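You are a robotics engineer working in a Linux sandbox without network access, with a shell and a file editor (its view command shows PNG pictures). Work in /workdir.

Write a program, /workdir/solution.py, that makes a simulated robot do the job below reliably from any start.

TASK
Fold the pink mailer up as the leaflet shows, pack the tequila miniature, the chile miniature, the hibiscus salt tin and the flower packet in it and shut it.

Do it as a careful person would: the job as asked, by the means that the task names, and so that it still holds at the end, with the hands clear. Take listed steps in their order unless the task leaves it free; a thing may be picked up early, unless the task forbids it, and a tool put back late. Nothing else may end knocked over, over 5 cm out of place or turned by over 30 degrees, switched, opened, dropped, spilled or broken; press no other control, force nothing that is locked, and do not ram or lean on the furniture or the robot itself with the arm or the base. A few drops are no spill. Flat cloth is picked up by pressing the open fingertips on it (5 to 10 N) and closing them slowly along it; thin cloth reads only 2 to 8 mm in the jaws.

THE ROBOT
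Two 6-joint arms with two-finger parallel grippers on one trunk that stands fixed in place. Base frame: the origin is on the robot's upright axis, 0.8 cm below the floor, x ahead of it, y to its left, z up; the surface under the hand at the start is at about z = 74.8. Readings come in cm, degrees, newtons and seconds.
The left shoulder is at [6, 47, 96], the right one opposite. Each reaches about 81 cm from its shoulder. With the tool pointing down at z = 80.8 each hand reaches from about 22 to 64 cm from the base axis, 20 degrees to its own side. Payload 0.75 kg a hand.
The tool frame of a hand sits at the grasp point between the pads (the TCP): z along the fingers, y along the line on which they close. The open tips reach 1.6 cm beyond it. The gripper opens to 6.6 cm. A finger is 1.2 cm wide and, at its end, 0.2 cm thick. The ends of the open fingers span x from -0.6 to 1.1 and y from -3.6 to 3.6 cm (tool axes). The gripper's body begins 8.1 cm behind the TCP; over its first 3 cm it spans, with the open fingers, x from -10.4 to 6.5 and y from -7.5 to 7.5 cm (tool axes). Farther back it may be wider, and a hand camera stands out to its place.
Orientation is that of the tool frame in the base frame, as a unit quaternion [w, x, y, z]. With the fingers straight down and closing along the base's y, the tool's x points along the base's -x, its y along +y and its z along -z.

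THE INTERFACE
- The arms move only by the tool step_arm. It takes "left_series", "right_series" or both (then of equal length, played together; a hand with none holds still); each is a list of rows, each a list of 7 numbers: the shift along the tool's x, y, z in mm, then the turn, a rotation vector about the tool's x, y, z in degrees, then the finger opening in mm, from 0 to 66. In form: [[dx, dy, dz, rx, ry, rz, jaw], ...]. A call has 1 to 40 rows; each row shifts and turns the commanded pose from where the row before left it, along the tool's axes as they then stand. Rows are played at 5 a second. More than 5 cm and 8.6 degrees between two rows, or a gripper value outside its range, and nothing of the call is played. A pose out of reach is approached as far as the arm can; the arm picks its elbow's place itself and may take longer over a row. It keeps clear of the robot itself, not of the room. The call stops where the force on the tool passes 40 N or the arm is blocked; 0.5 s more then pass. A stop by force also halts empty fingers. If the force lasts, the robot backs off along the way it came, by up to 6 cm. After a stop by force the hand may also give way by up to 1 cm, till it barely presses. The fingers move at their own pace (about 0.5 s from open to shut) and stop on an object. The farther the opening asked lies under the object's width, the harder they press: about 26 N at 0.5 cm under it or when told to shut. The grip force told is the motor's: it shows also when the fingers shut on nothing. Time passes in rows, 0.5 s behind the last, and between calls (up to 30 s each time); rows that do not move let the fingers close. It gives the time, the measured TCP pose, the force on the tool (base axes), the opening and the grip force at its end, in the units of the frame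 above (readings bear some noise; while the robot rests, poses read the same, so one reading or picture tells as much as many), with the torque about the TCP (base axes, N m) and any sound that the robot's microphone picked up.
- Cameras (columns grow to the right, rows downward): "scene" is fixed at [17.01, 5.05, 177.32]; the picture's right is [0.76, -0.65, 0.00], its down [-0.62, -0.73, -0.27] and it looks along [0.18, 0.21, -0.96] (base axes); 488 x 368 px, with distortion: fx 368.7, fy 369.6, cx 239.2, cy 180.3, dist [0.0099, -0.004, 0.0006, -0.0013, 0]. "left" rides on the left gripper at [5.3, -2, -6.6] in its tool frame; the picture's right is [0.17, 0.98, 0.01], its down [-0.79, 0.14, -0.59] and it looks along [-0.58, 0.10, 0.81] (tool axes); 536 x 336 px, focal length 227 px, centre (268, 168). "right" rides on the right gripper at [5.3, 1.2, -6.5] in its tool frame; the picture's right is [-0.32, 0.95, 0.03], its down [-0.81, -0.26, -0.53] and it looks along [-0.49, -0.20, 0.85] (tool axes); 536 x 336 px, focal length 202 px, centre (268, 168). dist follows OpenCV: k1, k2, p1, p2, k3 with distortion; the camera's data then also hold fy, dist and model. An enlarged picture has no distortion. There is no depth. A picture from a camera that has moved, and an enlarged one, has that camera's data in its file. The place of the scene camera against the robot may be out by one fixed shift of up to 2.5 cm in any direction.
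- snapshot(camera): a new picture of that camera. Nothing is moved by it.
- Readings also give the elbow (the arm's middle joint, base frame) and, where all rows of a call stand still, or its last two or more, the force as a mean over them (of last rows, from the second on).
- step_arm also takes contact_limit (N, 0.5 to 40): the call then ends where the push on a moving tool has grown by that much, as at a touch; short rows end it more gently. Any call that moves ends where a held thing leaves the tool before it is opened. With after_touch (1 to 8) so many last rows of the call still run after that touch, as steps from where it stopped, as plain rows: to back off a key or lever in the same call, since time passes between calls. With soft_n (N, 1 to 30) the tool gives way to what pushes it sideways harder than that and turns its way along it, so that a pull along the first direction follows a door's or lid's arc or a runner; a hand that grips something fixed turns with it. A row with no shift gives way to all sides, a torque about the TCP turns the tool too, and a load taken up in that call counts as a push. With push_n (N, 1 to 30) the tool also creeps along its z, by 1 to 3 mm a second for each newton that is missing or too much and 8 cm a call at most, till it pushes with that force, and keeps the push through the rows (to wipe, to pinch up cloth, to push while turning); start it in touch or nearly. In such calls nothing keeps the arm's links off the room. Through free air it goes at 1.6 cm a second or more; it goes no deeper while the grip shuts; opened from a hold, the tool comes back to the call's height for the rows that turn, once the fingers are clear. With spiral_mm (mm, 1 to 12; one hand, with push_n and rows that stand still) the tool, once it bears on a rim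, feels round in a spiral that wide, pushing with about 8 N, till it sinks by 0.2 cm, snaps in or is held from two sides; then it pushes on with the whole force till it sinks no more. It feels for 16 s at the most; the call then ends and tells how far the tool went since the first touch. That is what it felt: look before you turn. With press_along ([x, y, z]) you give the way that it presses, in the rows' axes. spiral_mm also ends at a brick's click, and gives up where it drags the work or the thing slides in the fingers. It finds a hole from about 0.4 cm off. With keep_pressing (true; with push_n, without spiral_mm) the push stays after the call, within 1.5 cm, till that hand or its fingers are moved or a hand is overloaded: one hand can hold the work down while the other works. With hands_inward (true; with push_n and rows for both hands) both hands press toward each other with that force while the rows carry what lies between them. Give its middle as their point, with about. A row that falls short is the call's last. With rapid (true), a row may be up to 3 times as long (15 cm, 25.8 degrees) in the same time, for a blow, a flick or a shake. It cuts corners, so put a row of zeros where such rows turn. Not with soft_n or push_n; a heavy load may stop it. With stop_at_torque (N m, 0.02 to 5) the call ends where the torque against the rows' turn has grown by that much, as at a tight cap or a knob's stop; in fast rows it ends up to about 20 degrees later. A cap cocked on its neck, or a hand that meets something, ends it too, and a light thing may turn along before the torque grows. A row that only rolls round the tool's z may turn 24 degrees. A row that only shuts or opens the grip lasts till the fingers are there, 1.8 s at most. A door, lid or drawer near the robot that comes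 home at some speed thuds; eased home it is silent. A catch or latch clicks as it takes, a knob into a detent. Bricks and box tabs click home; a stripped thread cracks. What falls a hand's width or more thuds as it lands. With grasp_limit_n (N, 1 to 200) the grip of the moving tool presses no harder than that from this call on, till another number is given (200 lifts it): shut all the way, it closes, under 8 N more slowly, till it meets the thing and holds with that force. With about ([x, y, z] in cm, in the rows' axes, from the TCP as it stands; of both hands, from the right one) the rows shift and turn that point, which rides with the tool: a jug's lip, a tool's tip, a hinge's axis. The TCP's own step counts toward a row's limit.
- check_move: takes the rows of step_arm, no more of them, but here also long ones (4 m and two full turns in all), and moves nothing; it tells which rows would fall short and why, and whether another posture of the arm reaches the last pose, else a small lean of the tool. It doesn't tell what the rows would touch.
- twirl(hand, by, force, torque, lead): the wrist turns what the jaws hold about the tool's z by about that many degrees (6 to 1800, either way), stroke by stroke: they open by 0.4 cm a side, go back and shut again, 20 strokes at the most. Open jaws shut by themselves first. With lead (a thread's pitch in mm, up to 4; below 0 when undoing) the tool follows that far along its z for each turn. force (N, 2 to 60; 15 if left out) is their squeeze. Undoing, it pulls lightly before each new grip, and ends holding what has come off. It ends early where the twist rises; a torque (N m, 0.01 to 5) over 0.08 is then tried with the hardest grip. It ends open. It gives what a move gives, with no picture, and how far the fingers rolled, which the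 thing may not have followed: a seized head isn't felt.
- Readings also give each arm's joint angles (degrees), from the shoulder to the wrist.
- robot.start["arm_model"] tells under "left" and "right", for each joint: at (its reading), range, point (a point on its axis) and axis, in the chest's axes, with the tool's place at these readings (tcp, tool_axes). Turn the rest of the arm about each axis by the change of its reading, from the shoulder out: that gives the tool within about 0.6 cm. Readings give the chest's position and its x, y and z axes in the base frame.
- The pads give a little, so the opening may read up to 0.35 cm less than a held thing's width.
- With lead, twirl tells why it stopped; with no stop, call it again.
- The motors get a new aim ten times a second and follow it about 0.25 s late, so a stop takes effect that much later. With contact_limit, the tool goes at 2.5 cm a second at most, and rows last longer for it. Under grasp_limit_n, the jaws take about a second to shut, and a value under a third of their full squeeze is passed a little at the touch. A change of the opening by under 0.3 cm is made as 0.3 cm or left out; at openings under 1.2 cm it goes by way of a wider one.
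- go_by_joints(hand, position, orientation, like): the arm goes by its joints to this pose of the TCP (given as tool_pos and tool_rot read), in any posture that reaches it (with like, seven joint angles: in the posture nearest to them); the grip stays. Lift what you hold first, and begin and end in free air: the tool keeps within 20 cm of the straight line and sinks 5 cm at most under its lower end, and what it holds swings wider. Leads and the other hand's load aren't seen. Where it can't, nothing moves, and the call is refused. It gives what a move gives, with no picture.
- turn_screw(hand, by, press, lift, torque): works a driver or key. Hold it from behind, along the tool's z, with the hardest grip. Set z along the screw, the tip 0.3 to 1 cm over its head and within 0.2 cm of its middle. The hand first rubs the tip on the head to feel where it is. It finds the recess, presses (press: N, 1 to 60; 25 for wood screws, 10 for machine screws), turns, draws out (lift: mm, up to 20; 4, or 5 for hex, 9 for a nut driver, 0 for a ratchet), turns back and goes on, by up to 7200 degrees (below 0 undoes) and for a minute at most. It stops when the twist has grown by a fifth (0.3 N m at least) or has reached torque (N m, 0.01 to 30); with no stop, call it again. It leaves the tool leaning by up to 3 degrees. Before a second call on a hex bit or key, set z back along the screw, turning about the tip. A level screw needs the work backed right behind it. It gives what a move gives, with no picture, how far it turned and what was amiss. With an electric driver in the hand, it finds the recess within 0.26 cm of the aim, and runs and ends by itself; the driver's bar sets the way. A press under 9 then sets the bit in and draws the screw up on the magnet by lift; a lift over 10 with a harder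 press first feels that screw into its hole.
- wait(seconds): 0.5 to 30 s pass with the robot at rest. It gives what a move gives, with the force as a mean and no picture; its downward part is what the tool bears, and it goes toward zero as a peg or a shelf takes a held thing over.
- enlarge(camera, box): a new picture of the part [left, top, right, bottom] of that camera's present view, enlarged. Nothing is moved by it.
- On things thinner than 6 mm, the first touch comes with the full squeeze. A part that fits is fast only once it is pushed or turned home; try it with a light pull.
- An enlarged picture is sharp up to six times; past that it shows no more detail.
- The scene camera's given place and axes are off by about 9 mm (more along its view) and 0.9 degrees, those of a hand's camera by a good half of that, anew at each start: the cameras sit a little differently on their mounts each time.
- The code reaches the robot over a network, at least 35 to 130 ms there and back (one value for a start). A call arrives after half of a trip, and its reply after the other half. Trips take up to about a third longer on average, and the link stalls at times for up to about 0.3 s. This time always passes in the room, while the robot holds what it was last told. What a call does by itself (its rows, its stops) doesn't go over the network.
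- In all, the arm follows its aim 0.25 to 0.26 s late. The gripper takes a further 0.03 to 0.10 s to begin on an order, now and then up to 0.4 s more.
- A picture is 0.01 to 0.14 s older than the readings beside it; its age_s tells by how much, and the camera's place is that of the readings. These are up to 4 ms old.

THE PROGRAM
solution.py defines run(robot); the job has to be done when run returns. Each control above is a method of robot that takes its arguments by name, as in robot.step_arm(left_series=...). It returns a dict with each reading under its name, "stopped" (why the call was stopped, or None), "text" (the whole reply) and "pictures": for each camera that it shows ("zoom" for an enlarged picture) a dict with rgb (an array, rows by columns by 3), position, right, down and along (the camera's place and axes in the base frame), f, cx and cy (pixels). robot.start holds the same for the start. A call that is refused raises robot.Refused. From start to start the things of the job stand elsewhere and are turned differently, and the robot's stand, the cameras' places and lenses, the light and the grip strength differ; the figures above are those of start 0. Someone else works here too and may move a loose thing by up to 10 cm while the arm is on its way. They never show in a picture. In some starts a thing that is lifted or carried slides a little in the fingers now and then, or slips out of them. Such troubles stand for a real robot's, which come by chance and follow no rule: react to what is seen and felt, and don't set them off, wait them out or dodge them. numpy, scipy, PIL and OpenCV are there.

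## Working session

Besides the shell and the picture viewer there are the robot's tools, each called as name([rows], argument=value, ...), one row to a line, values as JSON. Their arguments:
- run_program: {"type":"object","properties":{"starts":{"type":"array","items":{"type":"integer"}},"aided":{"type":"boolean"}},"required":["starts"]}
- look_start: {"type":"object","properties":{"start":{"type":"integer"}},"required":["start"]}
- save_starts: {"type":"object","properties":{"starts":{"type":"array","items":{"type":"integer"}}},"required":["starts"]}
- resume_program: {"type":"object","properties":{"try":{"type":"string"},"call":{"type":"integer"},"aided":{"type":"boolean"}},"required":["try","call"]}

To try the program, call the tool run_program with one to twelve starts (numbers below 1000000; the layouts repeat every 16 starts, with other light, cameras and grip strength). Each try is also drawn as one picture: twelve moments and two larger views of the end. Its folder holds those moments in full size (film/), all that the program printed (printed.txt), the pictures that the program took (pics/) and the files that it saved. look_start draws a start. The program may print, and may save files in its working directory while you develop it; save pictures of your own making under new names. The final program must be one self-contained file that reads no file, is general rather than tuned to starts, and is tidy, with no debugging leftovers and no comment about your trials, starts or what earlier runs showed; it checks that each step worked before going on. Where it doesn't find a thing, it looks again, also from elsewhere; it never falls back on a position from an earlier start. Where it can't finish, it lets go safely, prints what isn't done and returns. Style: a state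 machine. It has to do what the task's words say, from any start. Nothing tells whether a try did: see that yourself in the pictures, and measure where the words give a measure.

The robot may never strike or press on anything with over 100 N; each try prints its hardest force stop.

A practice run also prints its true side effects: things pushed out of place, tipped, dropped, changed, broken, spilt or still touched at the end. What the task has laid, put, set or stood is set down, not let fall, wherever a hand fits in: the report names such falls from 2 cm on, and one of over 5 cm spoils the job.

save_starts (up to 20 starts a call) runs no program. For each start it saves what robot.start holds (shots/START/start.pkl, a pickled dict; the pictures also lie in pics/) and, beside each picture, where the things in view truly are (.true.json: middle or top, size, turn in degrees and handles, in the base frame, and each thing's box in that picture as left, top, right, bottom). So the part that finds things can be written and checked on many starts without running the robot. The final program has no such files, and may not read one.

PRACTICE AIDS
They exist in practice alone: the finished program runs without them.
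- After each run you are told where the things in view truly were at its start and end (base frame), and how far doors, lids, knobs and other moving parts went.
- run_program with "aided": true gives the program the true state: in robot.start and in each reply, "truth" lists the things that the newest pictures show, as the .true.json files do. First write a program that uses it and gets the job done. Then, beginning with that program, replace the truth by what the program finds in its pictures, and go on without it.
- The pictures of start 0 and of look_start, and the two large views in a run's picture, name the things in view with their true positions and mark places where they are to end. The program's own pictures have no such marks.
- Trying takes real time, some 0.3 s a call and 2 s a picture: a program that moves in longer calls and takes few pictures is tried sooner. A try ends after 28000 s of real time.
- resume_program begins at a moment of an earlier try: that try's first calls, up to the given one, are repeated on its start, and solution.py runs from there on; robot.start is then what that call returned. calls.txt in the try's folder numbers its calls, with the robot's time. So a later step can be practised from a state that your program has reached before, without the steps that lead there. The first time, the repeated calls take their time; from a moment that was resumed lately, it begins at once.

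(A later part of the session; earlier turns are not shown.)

View /workdir/v/a.png

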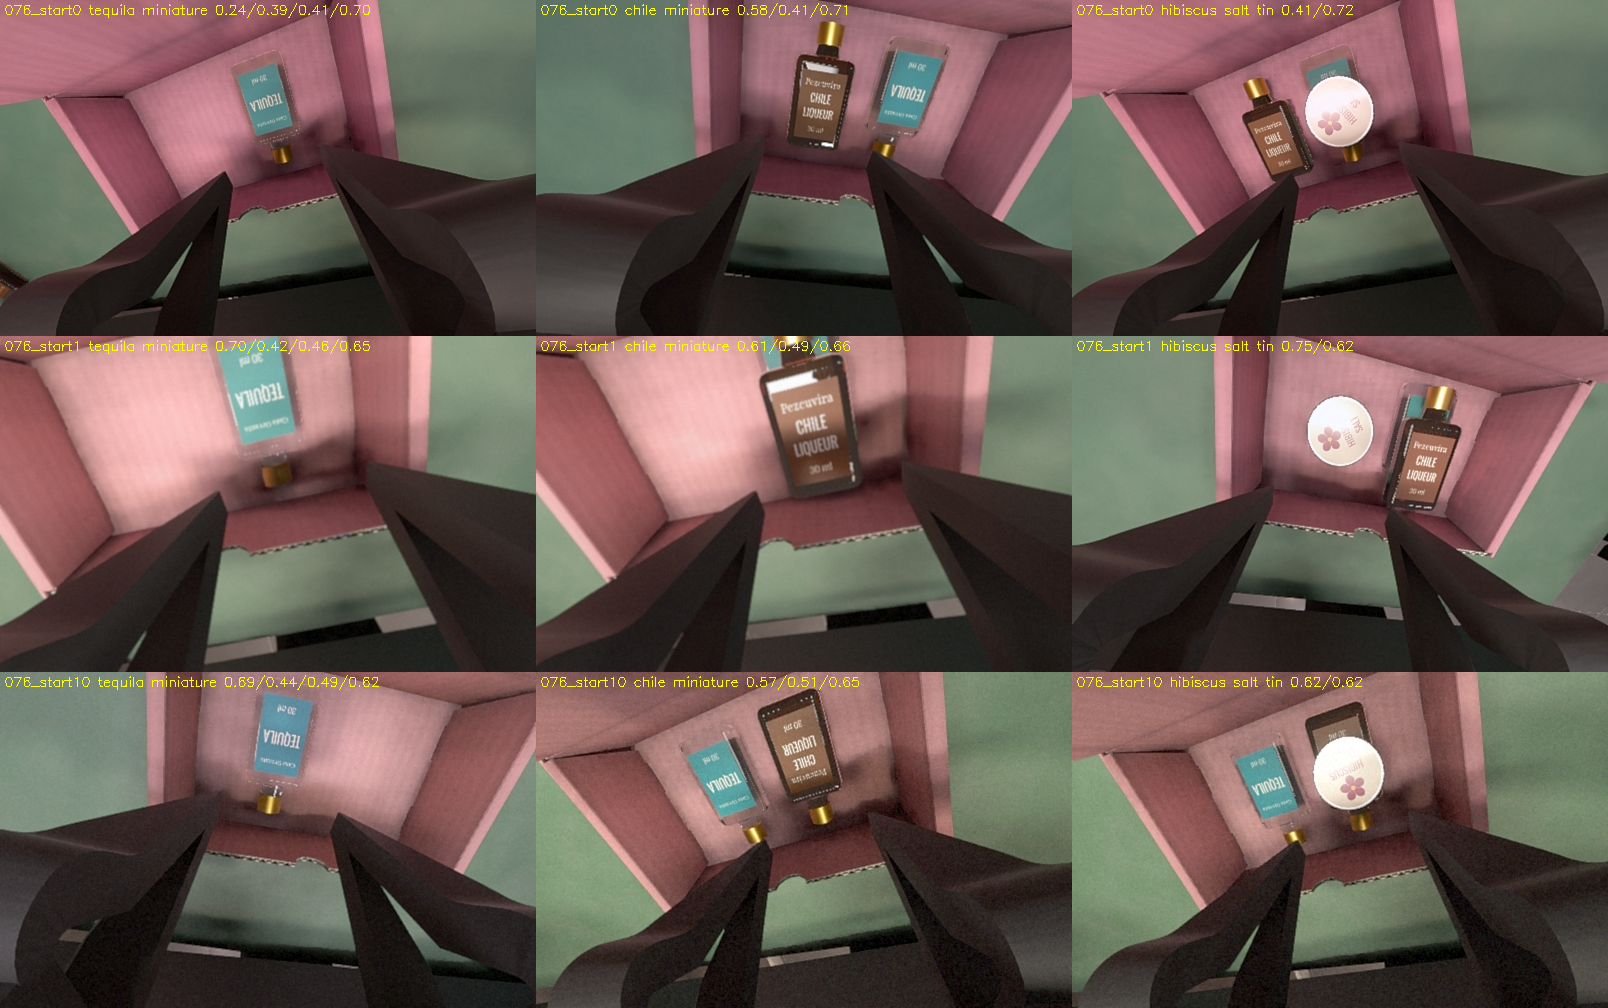

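```bash
cd /workdir && ls && wc -l src/* && cat mk.sh && cat src/10_geometry* src/20_arms*
```

```text
__pycache__
dev
dry.py
dryall.sh
mk.sh
old
out.sh
outs.sh
pics
runs
sheet.py
shots
solution.py
src
start0
v
   162 src/10_geometry.py
   213 src/20_arms.py
   107 src/25_mailer.py
   172 src/30_blank.py
    88 src/31_view.py
    61 src/32_room.py
   104 src/34_items.py
   155 src/36_track.py
   211 src/40_hands.py
   124 src/42_sight.py
   182 src/44_porter.py
   608 src/50_job.py
  2187 total
#!/bin/bash
# mk.sh experiment.py [run call]
cd /workdir; { cat src/*.py dev/hooks.py dev/common.py dev/$1; if [ -n "$2" ]; then echo "RESUME='$(ls -d /workdir/runs/$2 /workdir/runs/$2* 2>/dev/null | head -1)/ck_$3.pkl'"; else echo "RESUME=None"; fi; } > solution.py; python3 -m py_compile solution.py
import contextlib
import heapq
import itertools
import math
import re

import cv2
import numpy as np
from scipy.optimize import least_squares, linear_sum_assignment
from scipy.spatial.transform import Rotation

# ---------------------------------------------------------------- geometry (cm, degrees)

HANDS = ('left', 'right')
X, Y, Z = np.eye(3)
DOWN = np.diag([-1.0, 1.0, -1.0])
inv = np.linalg.inv
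norm = np.linalg.norm


class Trouble(Exception):
    """A step could not be carried out."""


def vec(*v):
    return np.array(v, float)


def unit(v):
    return np.asarray(v, float) / norm(v)


def sin(deg):
    return np.sin(np.radians(deg))


def cos(deg):
    return np.cos(np.radians(deg))


def heading(v):
    return math.degrees(math.atan2(v[1], v[0]))


def wrap(deg, period=360):
    return (deg + period / 2) % period - period / 2


def ramp(x, a, b):
    """From 0 at a to 1 at b."""
    return np.clip((x - a) / (b - a), 0, 1)


def span(a, b, step=6):
    return np.linspace(a, b, math.ceil(abs(b - a) / step) + 1)


def rot(turn):
    """Rotation matrix of a rotation vector."""
    return cv2.Rodrigues(np.radians(np.asarray(turn, float)))[0]


def turn_of(R):
    return np.degrees(Rotation.from_matrix(R).as_rotvec())


def pose(p=(0, 0, 0), R=np.eye(3)):
    T = np.eye(4)
    T[:3, :3], T[:3, 3] = R, p
    return T


def flat_pose(x, y, z, yaw):
    return pose((x, y, z), rot(Z * yaw))


def twist(x):
    return pose(x[:3], rot(x[3:6]))


def untwist(T):
    return np.r_[T[:3, 3], turn_of(T[:3, :3])]


def apply(T, points):
    return np.asarray(points, float) @ T[:3, :3].T + T[:3, 3]


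def shifted(T, by):
    return pose(T[:3, 3] + by, T[:3, :3])


def between(A, B, step, turn):
    """Poses after A up to B, at most step cm and turn degrees apart."""
    d, w = B[:3, 3] - A[:3, 3], turn_of(A[:3, :3].T @ B[:3, :3])
    n = max(1, math.ceil(norm(d) / step), math.ceil(norm(w) / turn))
    return [pose(A[:3, 3] + d * t, A[:3, :3] @ rot(w * t)) for t in np.arange(1, n + 1) / n]


def yaw_between(A, B):
    return wrap(heading(B[:3, 0]) - heading(A[:3, 0]))


def glide(A, B, turn, count=16):
    """Level poses from A to B's position that turn by so much on the way."""
    return [pose(A[:3, 3] + (B - A)[:3, 3] * t, rot(Z * turn * t) @ A[:3, :3]) for t in np.linspace(0, 1, count)]


def close(A, B, distance, turn=180):
    return norm((A - B)[:2, 3]) < distance and abs(yaw_between(A, B)) <= turn


def pointing(azimuth, elevation, roll):
    """A tool that points along azimuth and down by elevation; with no roll its jaws are level."""
    return rot(Z * azimuth) @ rot(Y * (elevation - 90)) @ DOWN @ rot(Z * roll)


def lattice(xs, ys, z):
    return np.stack([*np.meshgrid(xs, ys, indexing='ij'), np.full((len(xs), len(ys)), z)], -1)


def orthonormal(M):
    u, _, v = np.linalg.svd(M)
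    return u @ v


class Chain:
    """Kinematics of one arm, from its six joints to the point between the fingertips."""

    USED = [0, 1, 3, 4, 5, 6]
    TIP = pose((0.25, 0, 1.6))

    def __init__(self, model, chest):
        self.at = np.array(model['at'])[self.USED]
        self.low, self.high = (np.array(model['range'])[self.USED] + [3, -3]).T
        self.points = np.array(model['point'])[self.USED] + chest
        self.axes = np.array([unit(a) for a in np.array(model['axis'])[self.USED]])
        self.end = pose(model['tcp'] + chest, orthonormal(np.array(model['tool_axes']).T)) @ self.TIP

    def links(self, q):
        R, p, axes, points = np.eye(3), np.zeros(3), [], []
        for axis, point, angle in zip(self.axes, self.points, q - self.at):
            axes.append(R @ axis)
            points.append(R @ point + p)
            R = R @ rot(axis * angle)
            p = points[-1] - R @ point
        return pose(p, R) @ self.end, np.array(axes), np.array(points)

    def fk(self, q):
        return self.links(q)[0]

    def ik(self, T, q):
        """Joint angles near q that reach T, and what they miss it by."""
        for _ in range(30):
            F, axes, points = self.links(q)
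            miss = np.r_[T[:3, 3] - F[:3, 3], 20 * cv2.Rodrigues(T[:3, :3] @ F[:3, :3].T)[0][:, 0]]
            if norm(miss) < 0.005:
                break
            J = np.vstack([np.cross(axes, F[:3, 3] - points).T, 20 * axes.T])
            step = np.degrees(J.T @ np.linalg.solve(J @ J.T + 0.2 * np.eye(6), miss))
            q = np.clip(q + step * min(1, 25 / abs(step).max()), self.low, self.high)
        return q, norm(miss)


# ---------------------------------------------------------------- the arms

FREE = np.zeros(3)
STIFFNESS = vec(65, 350, 300, 50, 70, 15)    # N m per radian
REST = {'left': vec(8, -15, 105, 0, 88, 0), 'right': vec(52, -15, 100, 0, 88, 0)}

# Balls (x, y, z, radius) that fill a finger and the rest of a hand, from the point between the fingertips.
FINGER = np.array([(side * x, y, z, r) for side in (-1, 1) for x, y, z, r in (
    (0.3, 0.2, -0.3, 0.3), (0.5, 0.4, -1.2, 0.5), (0.75, 0.7, -2.5, 0.7), (1.1, 1.1, -4.1, 0.9), (1.5, 1.4, -6, 1.1), (1.8, 1.3, -8, 1.3))])
PALM = np.array([(x, y, -11.2, 1.7) for x in (-1.9, 1.6) for y in (-6, -3, 0, 3, 6)]
                + [(-5, 0, -14, 2), (-8.4, 0, -13, 2.7), (-10.2, 0, -14.8, 2.6), (0, 0, -15, 3.6), (0, 0, -18.5, 3.2)])
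LENS = np.array([(0, 0, -0.5, 1.4), (-0.5, 0, -3, 1.8)])
LIMBS = 12                                                  # balls along the forearm and the upper arm
STEM = vec(11, 10.4, 8.4, 7, 6, 5.5, 5.5, 5.5, 5.5, 5.5)    # radii of balls from the arm's foot to its elbow


class Arm:
    """One arm: its calibration, what it was last told and where it is."""

    def __init__(self, hand, start):
        self.hand = hand
        self.side = -1 if hand == 'left' else 1
        self.chain = Chain(start['arm_model'][hand], np.array(start['chest position']))
        self.shoulder = self.chain.points[1]
        self.offset = np.zeros(6)                             # true joint angles less read ones
        self.mount_error = np.zeros(6)
        self.play = vec(0.25, 0.62, 0.42, 0.22, 0.15, 0.3)    # how far friction holds a joint back
        self.bias = vec(0, -0.3, 0.05, 0.1, -0.1, -0.05)      # how far it sags
        self.lead = np.zeros(6)                               # share of the play taken up, -1 to 1
        self.push = FREE
        self.jaw = 6.6
        self.duty = None                                      # the row by which it holds the mailer
        self.read(start)
        self.mount = inv(self.chain.fk(self.q)) @ camera_pose(start['pictures'][hand])
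        self.resync()

    def read(self, reply):
        w, x, y, z = reply[self.hand + '_tool_rot']
        self.reading = pose(reply[self.hand + '_tool_pos'], Rotation.from_quat([x, y, z, w]).as_matrix())
        self.q = self.chain.ik(self.reading @ Chain.TIP, np.array(reply[self.hand + '_joint angles'])[Chain.USED])[0]
        self.opening = reply[self.hand + '_opening']
        self.force = np.array(reply[self.hand + '_contact_force'])

    def resync(self):
        self.told, self.goal = self.reading, self.q + self.offset
        self.lead, self.push = np.zeros(6), FREE

    @property
    def tip(self):
        return self.chain.fk(self.q + self.offset)

    @property
    def aim(self):
        return self.chain.fk(self.goal)

    @property
    def parked(self):
        return abs(self.goal - REST[self.hand])[:5].max() < 2

    def stay(self):
        self.duty = self.goal, self.jaw, self.push

    def camera(self, picture, q=None):
        q = self.q if q is None else q
        return self.chain.fk(q + self.offset) @ inv(self.chain.fk(q)) @ camera_pose(picture) @ twist(self.mount_error)

    def balls(self, q, jaw):
        """Centres and radii of balls that fill the fingers, the hand and the arm."""
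        F, _, joints = self.chain.links(q)
        finger = FINGER + [0, jaw / 2, 0, 0]
        hand = np.vstack([finger, finger * [1, -1, 1, 1], PALM, LENS + [*self.mount[:3, 3], 0]])
        limbs = np.vstack([np.linspace(joints[4], joints[2], 8), np.linspace(joints[2], joints[1], 7)[1:5]])
        return np.vstack([apply(F, hand[:, :3]), limbs]), np.r_[hand[:, 3], np.full(len(limbs), 3.4)]

    def stem(self, q):
        return np.vstack([self.shoulder - 12 * Z, self.shoulder - 7 * Z, np.linspace(self.shoulder, self.chain.links(q)[2][2], 8)])

    def strain(self, q):
        """How far beyond q the joints must be told to go for the tip to push with self.push."""
        F, axes, points = self.chain.links(q)
        return np.degrees(np.cross(axes, F[:3, 3] - points) @ self.push / 100 / STIFFNESS)

    def solve(self, T):
        """Joint angles for T with the elbow up and the wrist bent its usual way, or None."""
        q = vec(self.side * heading(T[:3, 3] - 21 * T[:3, 2] - self.shoulder), 20, 90, 0, 60, 0)
        for forearm in (0, 100, -100):
            q[3], q[5] = forearm, 0
            roll = np.clip(self.side * heading(self.chain.fk(q)[:3, :3].T @ T[:3, 0]), -160, 160)
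            for q[5] in (roll, -roll):
                solution, miss = self.chain.ik(T, q)
                if miss < 0.05 and solution[4] > 0:
                    return solution
        return None

    def line(self, poses, jaw=None, step=1.0, turn=6.0, after=None, push=FREE):
        """Rows (joint angles, opening, push) that take the tip straight from pose to pose."""
        q, opening = after[-1][:2] if after else (self.goal, self.jaw)
        rows, at = list(after or []), self.chain.fk(q)
        for T in poses:
            for S in between(at, T, step, turn):
                q, miss = self.chain.ik(S, q)
                if miss > 0.3:
                    raise Trouble('the %s hand cannot reach %s' % (self.hand, np.round(S[:3, 3], 1)))
                rows.append((q, opening if jaw is None else jaw, push))
            at = T
        return rows

    def swing(self, q, jaw=None, after=None):
        """Rows that take the joints evenly to q."""
        q0, opening = after[-1][:2] if after else (self.goal, self.jaw)
        marks = [self.chain.fk(q0 + (q - q0) * t) for t in np.linspace(0, 1, 9)]
        steps = np.array([untwist(inv(a) @ b) for a, b in zip(marks, marks[1:])])
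        n = max(1, math.ceil(8 * max(norm(steps[:, :3], axis=1).max() / 3, norm(steps[:, 3:], axis=1).max() / 7.5)))
        return list(after or []) + [(q0 + (q - q0) * t, opening if jaw is None else jaw, FREE) for t in np.arange(1, n + 1) / n]

    def targets(self, rows):
        """The poses to ask for so that friction and sag leave the joints on the rows."""
        out = []
        for q, jaw, push in rows:
            self.lead = np.clip(self.lead + 5 * (q - self.goal) / self.play, np.minimum(-1, self.lead), np.maximum(1, self.lead))
            self.goal, self.jaw, self.push = q, jaw, push
            out.append((self.chain.fk(q - self.offset + self.bias + self.lead * self.play + self.strain(q)) @ inv(Chain.TIP), jaw))
        return out


def row(step, jaw):
    return [float(v) for v in (*step[:3] * 10, *step[3:], min(66, max(0, jaw * 10)))]


class Body:
    """Both arms and the link to the robot."""

    def __init__(self, robot):
        self.robot = robot
        self.left, self.right = self.arms = [Arm(hand, robot.start) for hand in HANDS]
        self.heard, self.load = '', None

    def take(self, reply):
        for arm in self.arms:
            arm.read(reply)
        self.heard += reply['text']

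    def play(self, plan, **options):
        """Play {arm: rows} together."""
        count = max(len(rows) for rows in plan.values())
        targets = {arm: arm.targets(plan[arm] + plan[arm][-1:] * (count - len(plan[arm]))) if arm in plan else [(arm.told, arm.jaw)] * count
                   for arm in self.arms}
        moving, done = list(plan), 0
        while done < count:
            series, ends = {arm: [] for arm in moving}, []
            for i in range(done, count):
                parts = max(len(between(arm.told, targets[arm][i][0], 4.8, 8.4)) for arm in moving)
                if len(ends) + parts > 40:
                    break
                ends += [i] * (parts - 1) + [i + 1]
                for arm in moving:
                    T, jaw = targets[arm][i]
                    for left in range(parts, 0, -1):
                        step = untwist(inv(arm.told) @ T) / left
                        arm.told = arm.told @ twist(step)
                        series[arm].append(row(step, jaw))
            reply = self.robot.step_arm(**{arm.hand + '_series': rows for arm, rows in series.items()}, **options)
            self.take(reply)
            stop, done = reply['stopped'], ends[-1]
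            if stop and 'left the tool' in stop and not self.dropped():
                moving, done = self.arms, max(0, ends[int(re.search(r'row (\d+)', reply['text'])[1]) - 1] - 1)
                for arm in self.arms:
                    arm.told = arm.reading
            elif stop or 'out of reach' in reply['text']:
                for arm in self.arms:
                    arm.resync()
                raise Trouble(stop or 'a pose is out of reach')

    def dropped(self):
        """Whether a hand that was carrying an item has lost it."""
        if self.load:
            self.wait(1.5)
        return self.load and self.load.opening < 3.2

    def allows(self, arm, *poses):
        """Whether the robot would take the tip straight through these poses."""
        ends = [arm.told] + [arm.chain.fk(q - arm.offset) @ inv(Chain.TIP) for q, _, _ in arm.line(poses, step=3, turn=15)]
        rows = [row(untwist(inv(a) @ b), arm.jaw) for a, b in zip(ends, ends[1:])]
        return 'fall short' not in self.robot.check_move(**{arm.hand + '_series': rows})['text']

    def move(self, arm, *poses, jaw=None, step=1.0, turn=6.0, push=FREE, **options):
        self.play({arm: arm.line(poses, jaw, step, turn, push=push)}, **options)

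    def grip(self, arm, jaw, **options):
        self.play({arm: [(arm.goal, jaw, arm.push)] * 2}, **options)

    def relax(self, arm):
        """Stop pushing: tell the arm to stay where it is."""
        arm.goal, arm.lead, arm.duty = arm.q + arm.offset, np.zeros(6), None
        self.play({arm: [(arm.goal, arm.jaw, FREE)] * 2})

    def settle(self, arm):
        """In free air: make good what friction has kept the joints from doing."""
        for _ in range(3):
            if norm(arm.tip[:3, 3] - arm.aim[:3, 3]) < 0.15:
                break
            miss = (arm.goal - arm.offset - arm.q) / arm.play
            onward = np.clip(arm.lead + 0.8 * miss, -1.8, 1.8)
            arm.lead = np.where(miss * arm.lead > 0, onward, np.clip(arm.lead + 5 * miss, -1, 1))
            self.play({arm: [(arm.goal, arm.jaw, FREE)]})

    def wait(self, seconds):
        self.take(self.robot.wait(seconds=seconds))

    def picture(self, camera):
        return self.robot.snapshot(camera=camera)['pictures'][camera]
```

```bash
cd /workdir && cat src/25_mailer* src/40_hands* src/42_sight*
```

```text
# ---------------------------------------------------------------- the mailer
# Mailer frame: origin on the middle of the floor's upper face, x to the right wall, y to the lid, z up.

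CARD = 0.3


class Panel:
    """A flat part of the blank, creased to its parent at `crease` cm along `way` from the floor's middle."""

    def __init__(self, parent, way, crease, corners):
        self.parent, self.way = parent, way
        self.pivot, self.axis = crease * way - CARD / 2 * Z, np.cross(way, Z)
        self.corners = np.array(corners, float)
        if cv2.contourArea(self.corners.astype(np.float32), oriented=True) < 0:
            self.corners = self.corners[::-1]
        hull = cv2.convexHull(self.corners.astype(np.float32))[:, 0].astype(float)
        sides = np.roll(hull, -1, 0) - hull
        self.normals = sides[:, ::-1] * [1, -1] / norm(sides, axis=1)[:, None]
        self.limits = (self.normals * hull).sum(1)
        self.solid = np.array([(*corner, z) for z in (0, -CARD) for corner in hull])

    def fold(self, angle):
        R = rot(self.axis * angle)
        return pose(self.pivot - R @ self.pivot, R)

    def beside(self, points):
        """How far outside the panel's outline points lie; below 0 inside it."""
        return (points[..., :2] @ self.normals.T - self.limits).max(-1)


def cut_blank():
    def across(half):
        return half + [(-x, y) for x, y in half[::-1] if x]

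    def along(half):
        return half + [(x, -y) for x, y in half[::-1]]

    panels = {
        'floor': Panel(None, X, 0, across([(9.87, -5.9), (9.87, 5.9)])),
        'front wall': Panel('floor', -Y, 5.9, across([(0, -10.97), (0.55, -11.12), (0.97, -11.55), (1.12, -12.08), (9.6, -12.08), (9.6, -5.9)])),
        'back wall': Panel('floor', Y, 5.9, across([(9.6, 5.9), (9.6, 12.1)])),
        'lid': Panel('back wall', Y, 11.98, across([(8.8, 11.98), (8.8, 23.55)])),
        'tuck flap': Panel('lid', Y, 23.46, across([(8.33, 23.46), (8.33, 27), (8.15, 27.9), (7.6, 28.6), (7.1, 28.95), (6.2, 29.2)]))}
    ear = np.array([(9.5, 6.3), (14.72, 6.3), (15.1, 6.7), (15.1, 10.3), (12.58, 11.72), (9.5, 11.9)])
    wing = [(8.7, 12.43), (9.65, 12.58), (10.3, 12.87), (11.38, 13.63), (12.3, 14.62), (13.22, 15.92), (14.02, 17.27), (14.02, 21.15), (8.7, 23.1)]
    inner = along([(22.7, 1.95), (23, 2.2), (23, 4.08), (22.7, 4.32), (22.7, 5.37), (16.62, 5.66)])
    for hand, side in zip(HANDS, (-1, 1)):
        for name, parent, crease, corners in (
                ('front ear', 'front wall', 9.5, ear * [1, -1]), ('back ear', 'back wall', 9.5, ear), ('lid wing', 'lid', 8.7, wing),
                ('outer wall', 'floor', 9.87, along([(16.05, 6.1), (9.87, 6.1)])),
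                ('wall top', hand + ' outer wall', 15.93, along([(16.7, 5.67), (15.93, 5.67)])),
                ('inner wall', hand + ' wall top', 16.62, inner)):
            panels[hand + ' ' + name] = Panel(parent, side * X, crease, np.array(corners) * [side, 1])
    return panels


PANELS = cut_blank()
OPEN_BOX = {name: 90 for name in PANELS if 'wall' in name or 'ear' in name}


class Mailer:
    """Where the mailer lies and how far each crease is bent."""

    def __init__(self, place, angles=None):
        self.place = place
        self.angles = {**dict.fromkeys(PANELS, 0.0), **(angles or {})}
        self.frames = {None: place}
        for name, panel in PANELS.items():
            self.frames[name] = self.frames[panel.parent] @ panel.fold(self.angles[name])
        del self.frames[None]
        self.inverses = inv(np.array(list(self.frames.values())))

    @property
    def state(self):
        """x, y, turn and the angle of each crease."""
        return np.r_[self.place[:2, 3], heading(self.place[:3, 0]), list(self.angles.values())[1:]]

    def posed(self, state):
        return Mailer(flat_pose(*state[:2], self.place[2, 3], state[2]), dict(zip(PANELS, (0, *state[3:]))))

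    def moved(self, place):
        return Mailer(place, self.angles)

    def bent(self, angles):
        return Mailer(self.place, {**self.angles, **angles})

    def point(self, name, x, y, z=0):
        """Where a point of the flat blank has come to with its panel, in the mailer's frame."""
        return apply(inv(self.place) @ self.frames[name], (x, y, z))

    def corners(self):
        return np.vstack([apply(self.frames[name], panel.solid) for name, panel in PANELS.items()])

    def holds(self, place):
        return (abs((inv(self.place) @ place)[:2, 3]) < (9, 5.7)).all()

    def local(self, points):
        """The points in each panel's own flat frame."""
        return points @ self.inverses[:, :3, :3].transpose(0, 2, 1) + self.inverses[:, None, :3, 3]

    def distances(self, points):
        """From each panel to each point."""
        local = self.local(points)
        beside = np.array([panel.beside(p) for panel, p in zip(PANELS.values(), local)])
        return np.hypot(np.maximum(beside, 0), np.maximum(abs(local[..., 2] + CARD / 2) - CARD / 2, 0))


# ---------------------------------------------------------------- moving about the mailer

class Hands(Body):
    """Moves in the mailer's frame.

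    A key is (x, y, z, azimuth, elevation, roll, opening) and maybe a force to push with.
    It is written for the right hand and mirrored for the left."""

    def other(self, arm):
        return self.left if arm is self.right else self.right

    def gaps(self, arm, q, jaw):
        """The room between each ball of the arm and each kind of obstacle."""
        centres, radii = arm.balls(q, jaw)
        other = self.other(arm)
        theirs, their_radii = other.balls(other.goal, other.jaw)
        gaps = {'hand': (norm(centres[:, None] - theirs, axis=2) - their_radii).min(1),
                'own arm': np.r_[(norm(centres[:-LIMBS, None] - arm.stem(q), axis=2) - STEM).min(1), np.full(LIMBS, 99)],
                'mailer': self.box.distances(centres).min(0), 'table': centres[:, 2] - self.table}
        gaps['room'] = self.room.distances(centres)
        for item in self.items:
            if item.loose:
                gaps[item.name] = item.distances(centres)
        return {name: gap - radii for name, gap in gaps.items()}

    def clearance(self, arm, q, jaw):
        return min(gap.min() for gap in self.gaps(arm, q, jaw).values())

    def ease(self, arm, T):
        """How far the arm would be from the room and the other arm with its tip at T; -9 out of reach."""
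        q = arm.solve(T)
        gaps = {} if q is None else self.gaps(arm, q, 4)
        return min(gaps['room'].min(), gaps['hand'].min(), q[2] / 5, q[4] / 5) if gaps else -9

    def route(self, arm, q, jaw):
        """Rows to the joint angles q that keep clear of everything known."""
        ends = (arm.goal, q)
        spare = [min(2.5, self.clearance(arm, end, jaw)) - 0.3 for end in ends]

        def length(way):
            return abs(np.diff(way, axis=0) * [1.2, 1.2, 1, 0.5, 0.5, 0.4]).max(1)

        def lack(way):
            marks = np.r_[0, np.cumsum(length(way) + 1e-6)]
            worst = 0
            for s in np.arange(1, marks[-1], 2.0):
                at = vec(*(np.interp(s, marks, joint) for joint in np.transpose(way)))
                wanted = min(2.5, spare[0] + 0.1 * s, spare[1] + 0.1 * (marks[-1] - s))
                worst = max(worst, wanted - self.clearance(arm, at, jaw), 0.03 * (min(12, abs(q[4]), abs(arm.goal[4])) - abs(at[4])))
                if worst > best[0]:
                    break
            return worst

        def exits(end):
            T = arm.chain.fk(end)
            home = unit((arm.shoulder - T[:3, 3]) * [1, 1, 0])
            tries = [arm.chain.ik(shifted(T, by), end) for by in (5 * Z, -6 * T[:3, 2], 12 * Z, -14 * T[:3, 2], 8 * Z + 10 * home, 22 * Z + 5 * home)]
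            return [[]] + [[at] for at, miss in tries if miss < 1]

        middles = [[], [REST[arm.hand]], [np.r_[REST[arm.hand][:5], (arm.goal[5] + q[5]) / 2]],
                   [np.r_[REST[arm.hand][:5], arm.goal[5]], np.r_[REST[arm.hand][:5], q[5]]]]
        outs, ins = exits(arm.goal), exits(q)
        best = (np.inf, None)
        for way in sorted(([arm.goal] + a + m + b + [q] for a in outs for m in middles for b in ins), key=lambda way: length(way).sum()):
            best = min(best, (lack(way), way), key=lambda pair: pair[0])
            if best[0] == 0:
                break
        if best[0] > 2:
            raise Trouble('the %s hand finds no clear way' % arm.hand)
        rows = []
        for at in best[1][1:]:
            rows = arm.swing(at, jaw, rows)
        return rows + rows[-1:]

    def travel(self, arm, T, jaw=None):
        q = arm.solve(T)
        if q is None:
            raise Trouble('the %s hand cannot reach %s' % (arm.hand, np.round(T[:3, 3], 1)))
        self.play({arm: self.route(arm, q, arm.jaw if jaw is None else jaw)})

    def park(self, *arms):
        for arm in arms or self.arms:
            if not arm.parked:
                self.play({arm: self.route(arm, np.r_[REST[arm.hand][:5], arm.goal[5]], arm.jaw)})

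    def place_of(self, arm, key, finger=0):
        """The tip pose of a key; finger -1 or 1 puts the tip of that finger (by the tool's y) on its point."""
        x, y, z, azimuth, elevation, roll, jaw = key[:7]
        R = pointing(90 + arm.side * (azimuth - 90), elevation, arm.side * roll)
        return self.box.place @ pose((arm.side * x, y, z), R) @ pose(-Y * arm.side * finger * (jaw / 2 + 0.2))

    def tip_of(self, arm, finger=0):
        """Where a fingertip is, in the axes of the keys."""
        return apply(inv(self.box.place) @ arm.tip, Y * arm.side * finger * (arm.opening / 2 + 0.2)) * [arm.side, 1, 1]

    def go(self, arm, key, finger=0):
        self.travel(arm, self.place_of(arm, key, finger), key[6])

    def rows(self, arm, keys, finger=0, step=1.0):
        keys = np.array([(*key, 0, 0, 0)[:10] for key in keys], float)
        axes = self.box.place[:3, :3] * [arm.side, 1, 1]
        rows = arm.line([self.place_of(arm, keys[0], finger)], keys[0, 6], step, push=axes @ keys[0, 7:])
        for a, b in zip(keys, keys[1:]):
            count = max(1, math.ceil(max(norm(b[:3] - a[:3]) / step, abs(b[3:6] - a[3:6]).max() / 6, abs(b[6] - a[6]) / 0.7)))
            for key in np.linspace(a, b, count + 1)[1:]:
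                rows = arm.line([self.place_of(arm, key, finger)], key[6], 3 * step, 8, rows, axes @ key[7:])
        return rows

    def trace(self, arm, *keys, finger=0, step=1.0, **options):
        """Lead a fingertip through keys."""
        self.play({arm: self.rows(arm, keys, finger, step)}, **options)

    def hold(self, arm, x, y, attitude, force=17, jaw=6.0, brace=0):
        """Press the flat card onto the table with both fingertips, braced against a push from its front."""
        self.go(arm, (x, y, 2, *attitude, jaw))
        self.trace(arm, (x, y, 0.5, *attitude, jaw))
        self.settle(arm)
        pushes = [(0, -2), (0, -4), (0, -4), (0, -4), (0, -force / 2), (0, -force), (-brace, -force)]
        self.trace(arm, *[(x, y, 0.1, *attitude, jaw, 0, *push) for push in pushes], step=0.2)
        arm.stay()

    def let_go(self, arm, up=2.0):
        self.relax(arm)
        self.move(arm, shifted(arm.aim, up * Z))

    def pinch(self, arm, T, jaw):
        """Take card between the fingers, coming along them."""
        self.travel(arm, T @ pose(-5 * Z), jaw)
        self.move(arm, T)
        self.settle(arm)
        self.grip(arm, 0)
        note('  pinch', arm.opening)
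        if not 0.08 < arm.opening < 1.3:
            raise Trouble('the %s hand has missed the card' % arm.hand)

    def anchor(self, arm, key, jaw=3):
        """Take a wall and press the mailer onto the table by it."""
        self.pinch(arm, self.place_of(arm, key), jaw)
        self.move(arm, arm.aim, push=-8 * Z)
        arm.stay()

    def unpinch(self, arm, jaw=3, back=5):
        self.relax(arm)
        self.grip(arm, jaw, grasp_limit_n=200)
        self.move(arm, arm.aim @ pose(-back * Z))

    def on_panel(self, arm, name, angles, point, z, x):
        """A tip pose that rides with a panel, given on the flat blank by its point and its z and x axes."""
        mirror = vec(arm.side, 1, 1)
        z, x = mirror * z, mirror * x
        return self.box.bent(angles).frames[name] @ pose(mirror * point, np.c_[x, np.cross(z, x), z])

    def scoop(self, arm, crease, length, attitude, jaw=0, angle=55, force=8):
        """Bend up a flat panel by pushing on its cut edge with a fingertip, first on the table and then along its arc."""
        azimuth, finger = attitude[0], -np.sign(attitude[2]) * (jaw > 0)
        way = vec(cos(azimuth), sin(azimuth), 0)
        edge = vec(*crease, 0) - length * way

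        def key(inward, z, push=0, press=0, lean=0):
            return (*(edge + inward * way + z * Z), *(attitude - lean * Y), jaw, *(push * way - press * Z))

        def arc(a):
            push = np.interp(a, (10, 30), (force, min(force, 11)))
            return key(length * (1 - cos(a)), length * sin(a) - CARD, push * cos(a), push * sin(a), max(0, a - 15) / 3)

        def tip():
            p = self.tip_of(arm, finger) - edge
            return vec(p @ way, p[2])

        self.go(arm, key(-0.6, 2), finger)
        inward = -0.55
        for _ in range(3):
            self.trace(arm, key(inward, 0.4), finger=finger)
            self.settle(arm)
            for depth in (-0.3, -0.45, -0.6):
                self.trace(arm, key(inward, depth), finger=finger, step=0.2)
                note('  land', tip())
                if tip()[1] < -0.1 or tip()[0] > -0.25:
                    break
            if tip()[0] < -0.25:
                break
            inward -= tip()[0] + 0.6
        for ease in (0, 0.1, 0.2, 0.3):
            self.trace(arm, key(0, depth + ease, 5 + 8 * ease, 2), finger=finger)
            note('  edge', tip())
            if tip()[0] > -0.15:
                break
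        self.trace(arm, key(0, depth, 5, 7), finger=finger)
        note('  seat', tip())
        rise = [arc(a) for a in np.linspace(0, angle, 10)[1:]]
        self.trace(arm, key(0, depth, force, 4), *rise, finger=finger, step=length / 36)
        note('  up', tip(), norm(tip() - [length, 0]) - length)
        self.trace(arm, rise[-1][:7], key(0, length * sin(angle) - 1, lean=6), key(-1.5, 3), finger=finger)


def behind(crease, azimuth, length, radius, angle, face=0, lift=0.3):
    """Where a fingertip is that pushes a panel, creased on the table, toward azimuth.

    Up to the slope of the finger's face the panel's edge rests on that face; from there on the tip touches."""
    way, steep = vec(cos(azimuth), sin(azimuth), 0), max(angle, face)

    def out(a):
        return sin(a) * Z - cos(a) * way

    return vec(*crease, -CARD / 2) + length * out(angle) - (length - radius) * out(steep) + lift * out(steep - 90)


def offset(key, *by):
    return np.r_[np.add(key[:3], by), key[3:]]


# ---------------------------------------------------------------- looking

class Sight(Hands):
    """Takes pictures and keeps the mailer, the room and the items up to date."""

    def figure(self, arm=None, q=None):
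        """Balls that fill both arms as they stand, or with one of them at q."""
        balls = [a.balls(q, 0) if a is arm else a.balls(a.q + a.offset, a.opening) for a in self.arms]
        return [np.concatenate(part) for part in zip(*balls)]

    def scene_picture(self, points):
        whole = self.robot.start['pictures']['scene']
        at = pixels(whole, apply(inv(self.scene_fix @ camera_pose(whole)), points[:, None] + 4 * np.vstack([np.eye(3), -np.eye(3)])))
        box = np.clip([at.min((0, 1)), at.max((0, 1))], 0, whole['rgb'].shape[1::-1])
        return self.robot.enlarge(camera='scene', box=[int(v) for v in box.ravel()])['pictures']['zoom']

    def scene_view(self, points):
        picture = self.scene_picture(points)
        return View(picture, self.scene_fix @ camera_pose(picture), *self.figure(), self.tone['scene'])

    def hand_view(self, arm):
        picture = self.picture(arm.hand)
        return View(picture, arm.camera(picture), *self.figure(), self.tone[arm.hand])

    def look(self, loose=(), held=(), slack=1):
        """Measure the mailer afresh, given the angles of creases that are held and the likely ones of those that were let go."""
        box = self.box.bent({**dict(held), **dict(loose)})
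        leeway = np.r_[vec(0.5, 0.5, 1.5) * slack, [0.4 if name in self.locked else 8 if name in loose else 1.5 for name in NAMES[1:]]]
        _, share, self.box = track_mailer([self.scene_view(box.corners()), *map(self.hand_view, self.arms)], box, leeway)
        note(share=share)
        if share < 0.3:
            raise Trouble('the mailer does not look as it should')

    def study_blank(self, arm):
        """Fit the flat blank in varied pictures by a hand's camera, and learn the arm's friction on the way."""
        blank, fits, lags = self.box.place, [], []
        for q in viewpoints(arm, self.robot.start['pictures'][arm.hand], blank, 9, lambda q: self.clearance(arm, q, 6.6) > 3):
            rows = self.route(arm, q, arm.jaw)
            before = rows[-4][0] if len(rows) > 3 else arm.goal
            self.play({arm: rows})
            lags.append((np.sign(q - before) * (abs(q - before) > 0.4), arm.goal - arm.offset + arm.bias + arm.lead * arm.play - arm.q))
            picture = self.picture(arm.hand)
            camera = arm.camera(picture)
            guesses = (blank, search_blank(picture, camera, blank[2, 3], blank))
            T, agree, information = max((fit_blank(picture, inv(camera) @ guess) for guess in guesses), key=lambda fit: fit[1])
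            if agree >= 60:
                fits.append((arm, arm.q, picture, T, information))
        for j in range(6):
            rows = np.array([(abs(way[j]), way[j], abs(way[j]) * lag[j]) for way, lag in lags] + [(1, 0, arm.bias[j]), (0, 2, 2 * arm.play[j])])
            arm.bias[j], play = np.linalg.lstsq(rows[:, :2], rows[:, 2], rcond=None)[0]
            arm.play[j] = max(0.1, play)
        self.park(arm)
        if len(fits) < 5:
            raise Trouble('the %s camera does not find the mailer' % arm.hand)
        self.tone[arm.hand] = table_tone([fit[2:4] for fit in fits])
        return fits

    def outlooks(self, arm):
        """Postures well clear of everything, each with the eye that the hand's camera has there."""
        for _ in range(160):
            p = self.rng.uniform((25, 14, 15) if arm is self.left else (25, -18, 15), (50, 48, 25) if arm is self.left else (50, 8, 25)) + self.table * Z
            T = pose(p, pointing(*self.rng.uniform((-50, 58, -165), (50, 100, 165)) + heading(p - arm.shoulder) * X))
            q = arm.solve(T)
            if q is not None and q[4] > 20 and q[2] > 25 and self.clearance(arm, q, 0) > 3:
                yield q, Eye(self.robot.start['pictures'][arm.hand], T @ arm.mount, *self.figure(arm, q))

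    def look_over(self, arm, points, count):
        """Views by a hand's camera that show the points from above."""
        options = [(q, eye.worth(points)) for q, eye in self.outlooks(arm)]
        need, chosen, views = np.full(len(points), 0.55), [], []
        for _ in range(min(count, len(options))):
            q, worth = max(options, key=lambda option: np.minimum(option[1], need).sum())
            need = np.maximum(need - worth, 0.1 * need)
            chosen.append(q)
        for q in sorted(chosen, key=lambda q: q[5] * np.sign(-arm.goal[5])):
            self.play({arm: self.route(arm, q, 0)})
            views.append(self.hand_view(arm))
        self.park(arm)
        return views

    def look_round(self):
        """Views of all the table beside the mailer."""
        points = lattice(np.arange(19, 68, 2.5), np.arange(-26, 62, 2.5), self.table + Item.HEIGHT).reshape(-1, 3)
        points = points[self.box.distances(points).min(0) > 2]
        views = [self.scene_view(points * [1.2, 1.1, 1])]
        for arm in self.arms:
            views += self.look_over(arm, points[arm.side * (points[:, 1] - 14) < 0], 4)
        return views

    def vacant(self, points, items):
        """Which points of the table these items may lie on."""
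        free = (self.room.distances(points + 3 * Z) > 1) & (self.room.inland(points) > -1) & (self.box.distances(points + Z).min(0) > 0.5)
        return np.all([free] + [other.distances(points) > 1.3 for other in self.items if other.loose and other not in items], 0)

    def locate(self, views=()):
        """Find the items whose places are not known."""
        lost = [item for item in self.items if item.place is None]
        for attempt in range(3 if lost else 0):
            views = list(views) + (self.look_round() if attempt or not views else [])
            found = find_items(lost, views, flat_pose(42, 18, self.table, 0), (26, 46), self.box, lambda points: self.vacant(points, lost))
            note('locate', [(item.name[:3], round(float(f[0]), 2), f[1][:2, 3].round(1)) for item, f in zip(lost, found)])
            if min(likeness for likeness, _ in found) > 0.66 - 0.08 * attempt:
                for item, (_, item.place) in zip(lost, found):
                    item.loose = True
                return
        if lost:
            raise Trouble('not found: the ' + ', the '.join(item.name for item in lost))

    def confirm(self, arm, item, distance, reach=9):
        """Measure the item again by the hand's camera, and make sure that it has not moved."""
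        def likely(points):
            return self.vacant(points, [item]) * (1 - 0.02 * norm(points - before[:3, 3], axis=1))

        before = item.place
        (likeness, item.place), = find_items([item], [self.hand_view(arm)], before, (reach, reach), self.box, likely)
        if abs(yaw_between(before, item.place)) > 90:
            item.place = item.place @ flat_pose(0, 0, 0, 180)
        note('  confirm', item.name[:3], float(likeness), untwist(inv(before) @ item.place)[[0, 1, 5]])
        if likeness < 0.45:
            item.place, item.loose = None, False
        if likeness < 0.45 or not close(before, item.place, distance, 20):
            raise Trouble('the %s is not where it was' % item.name)
```

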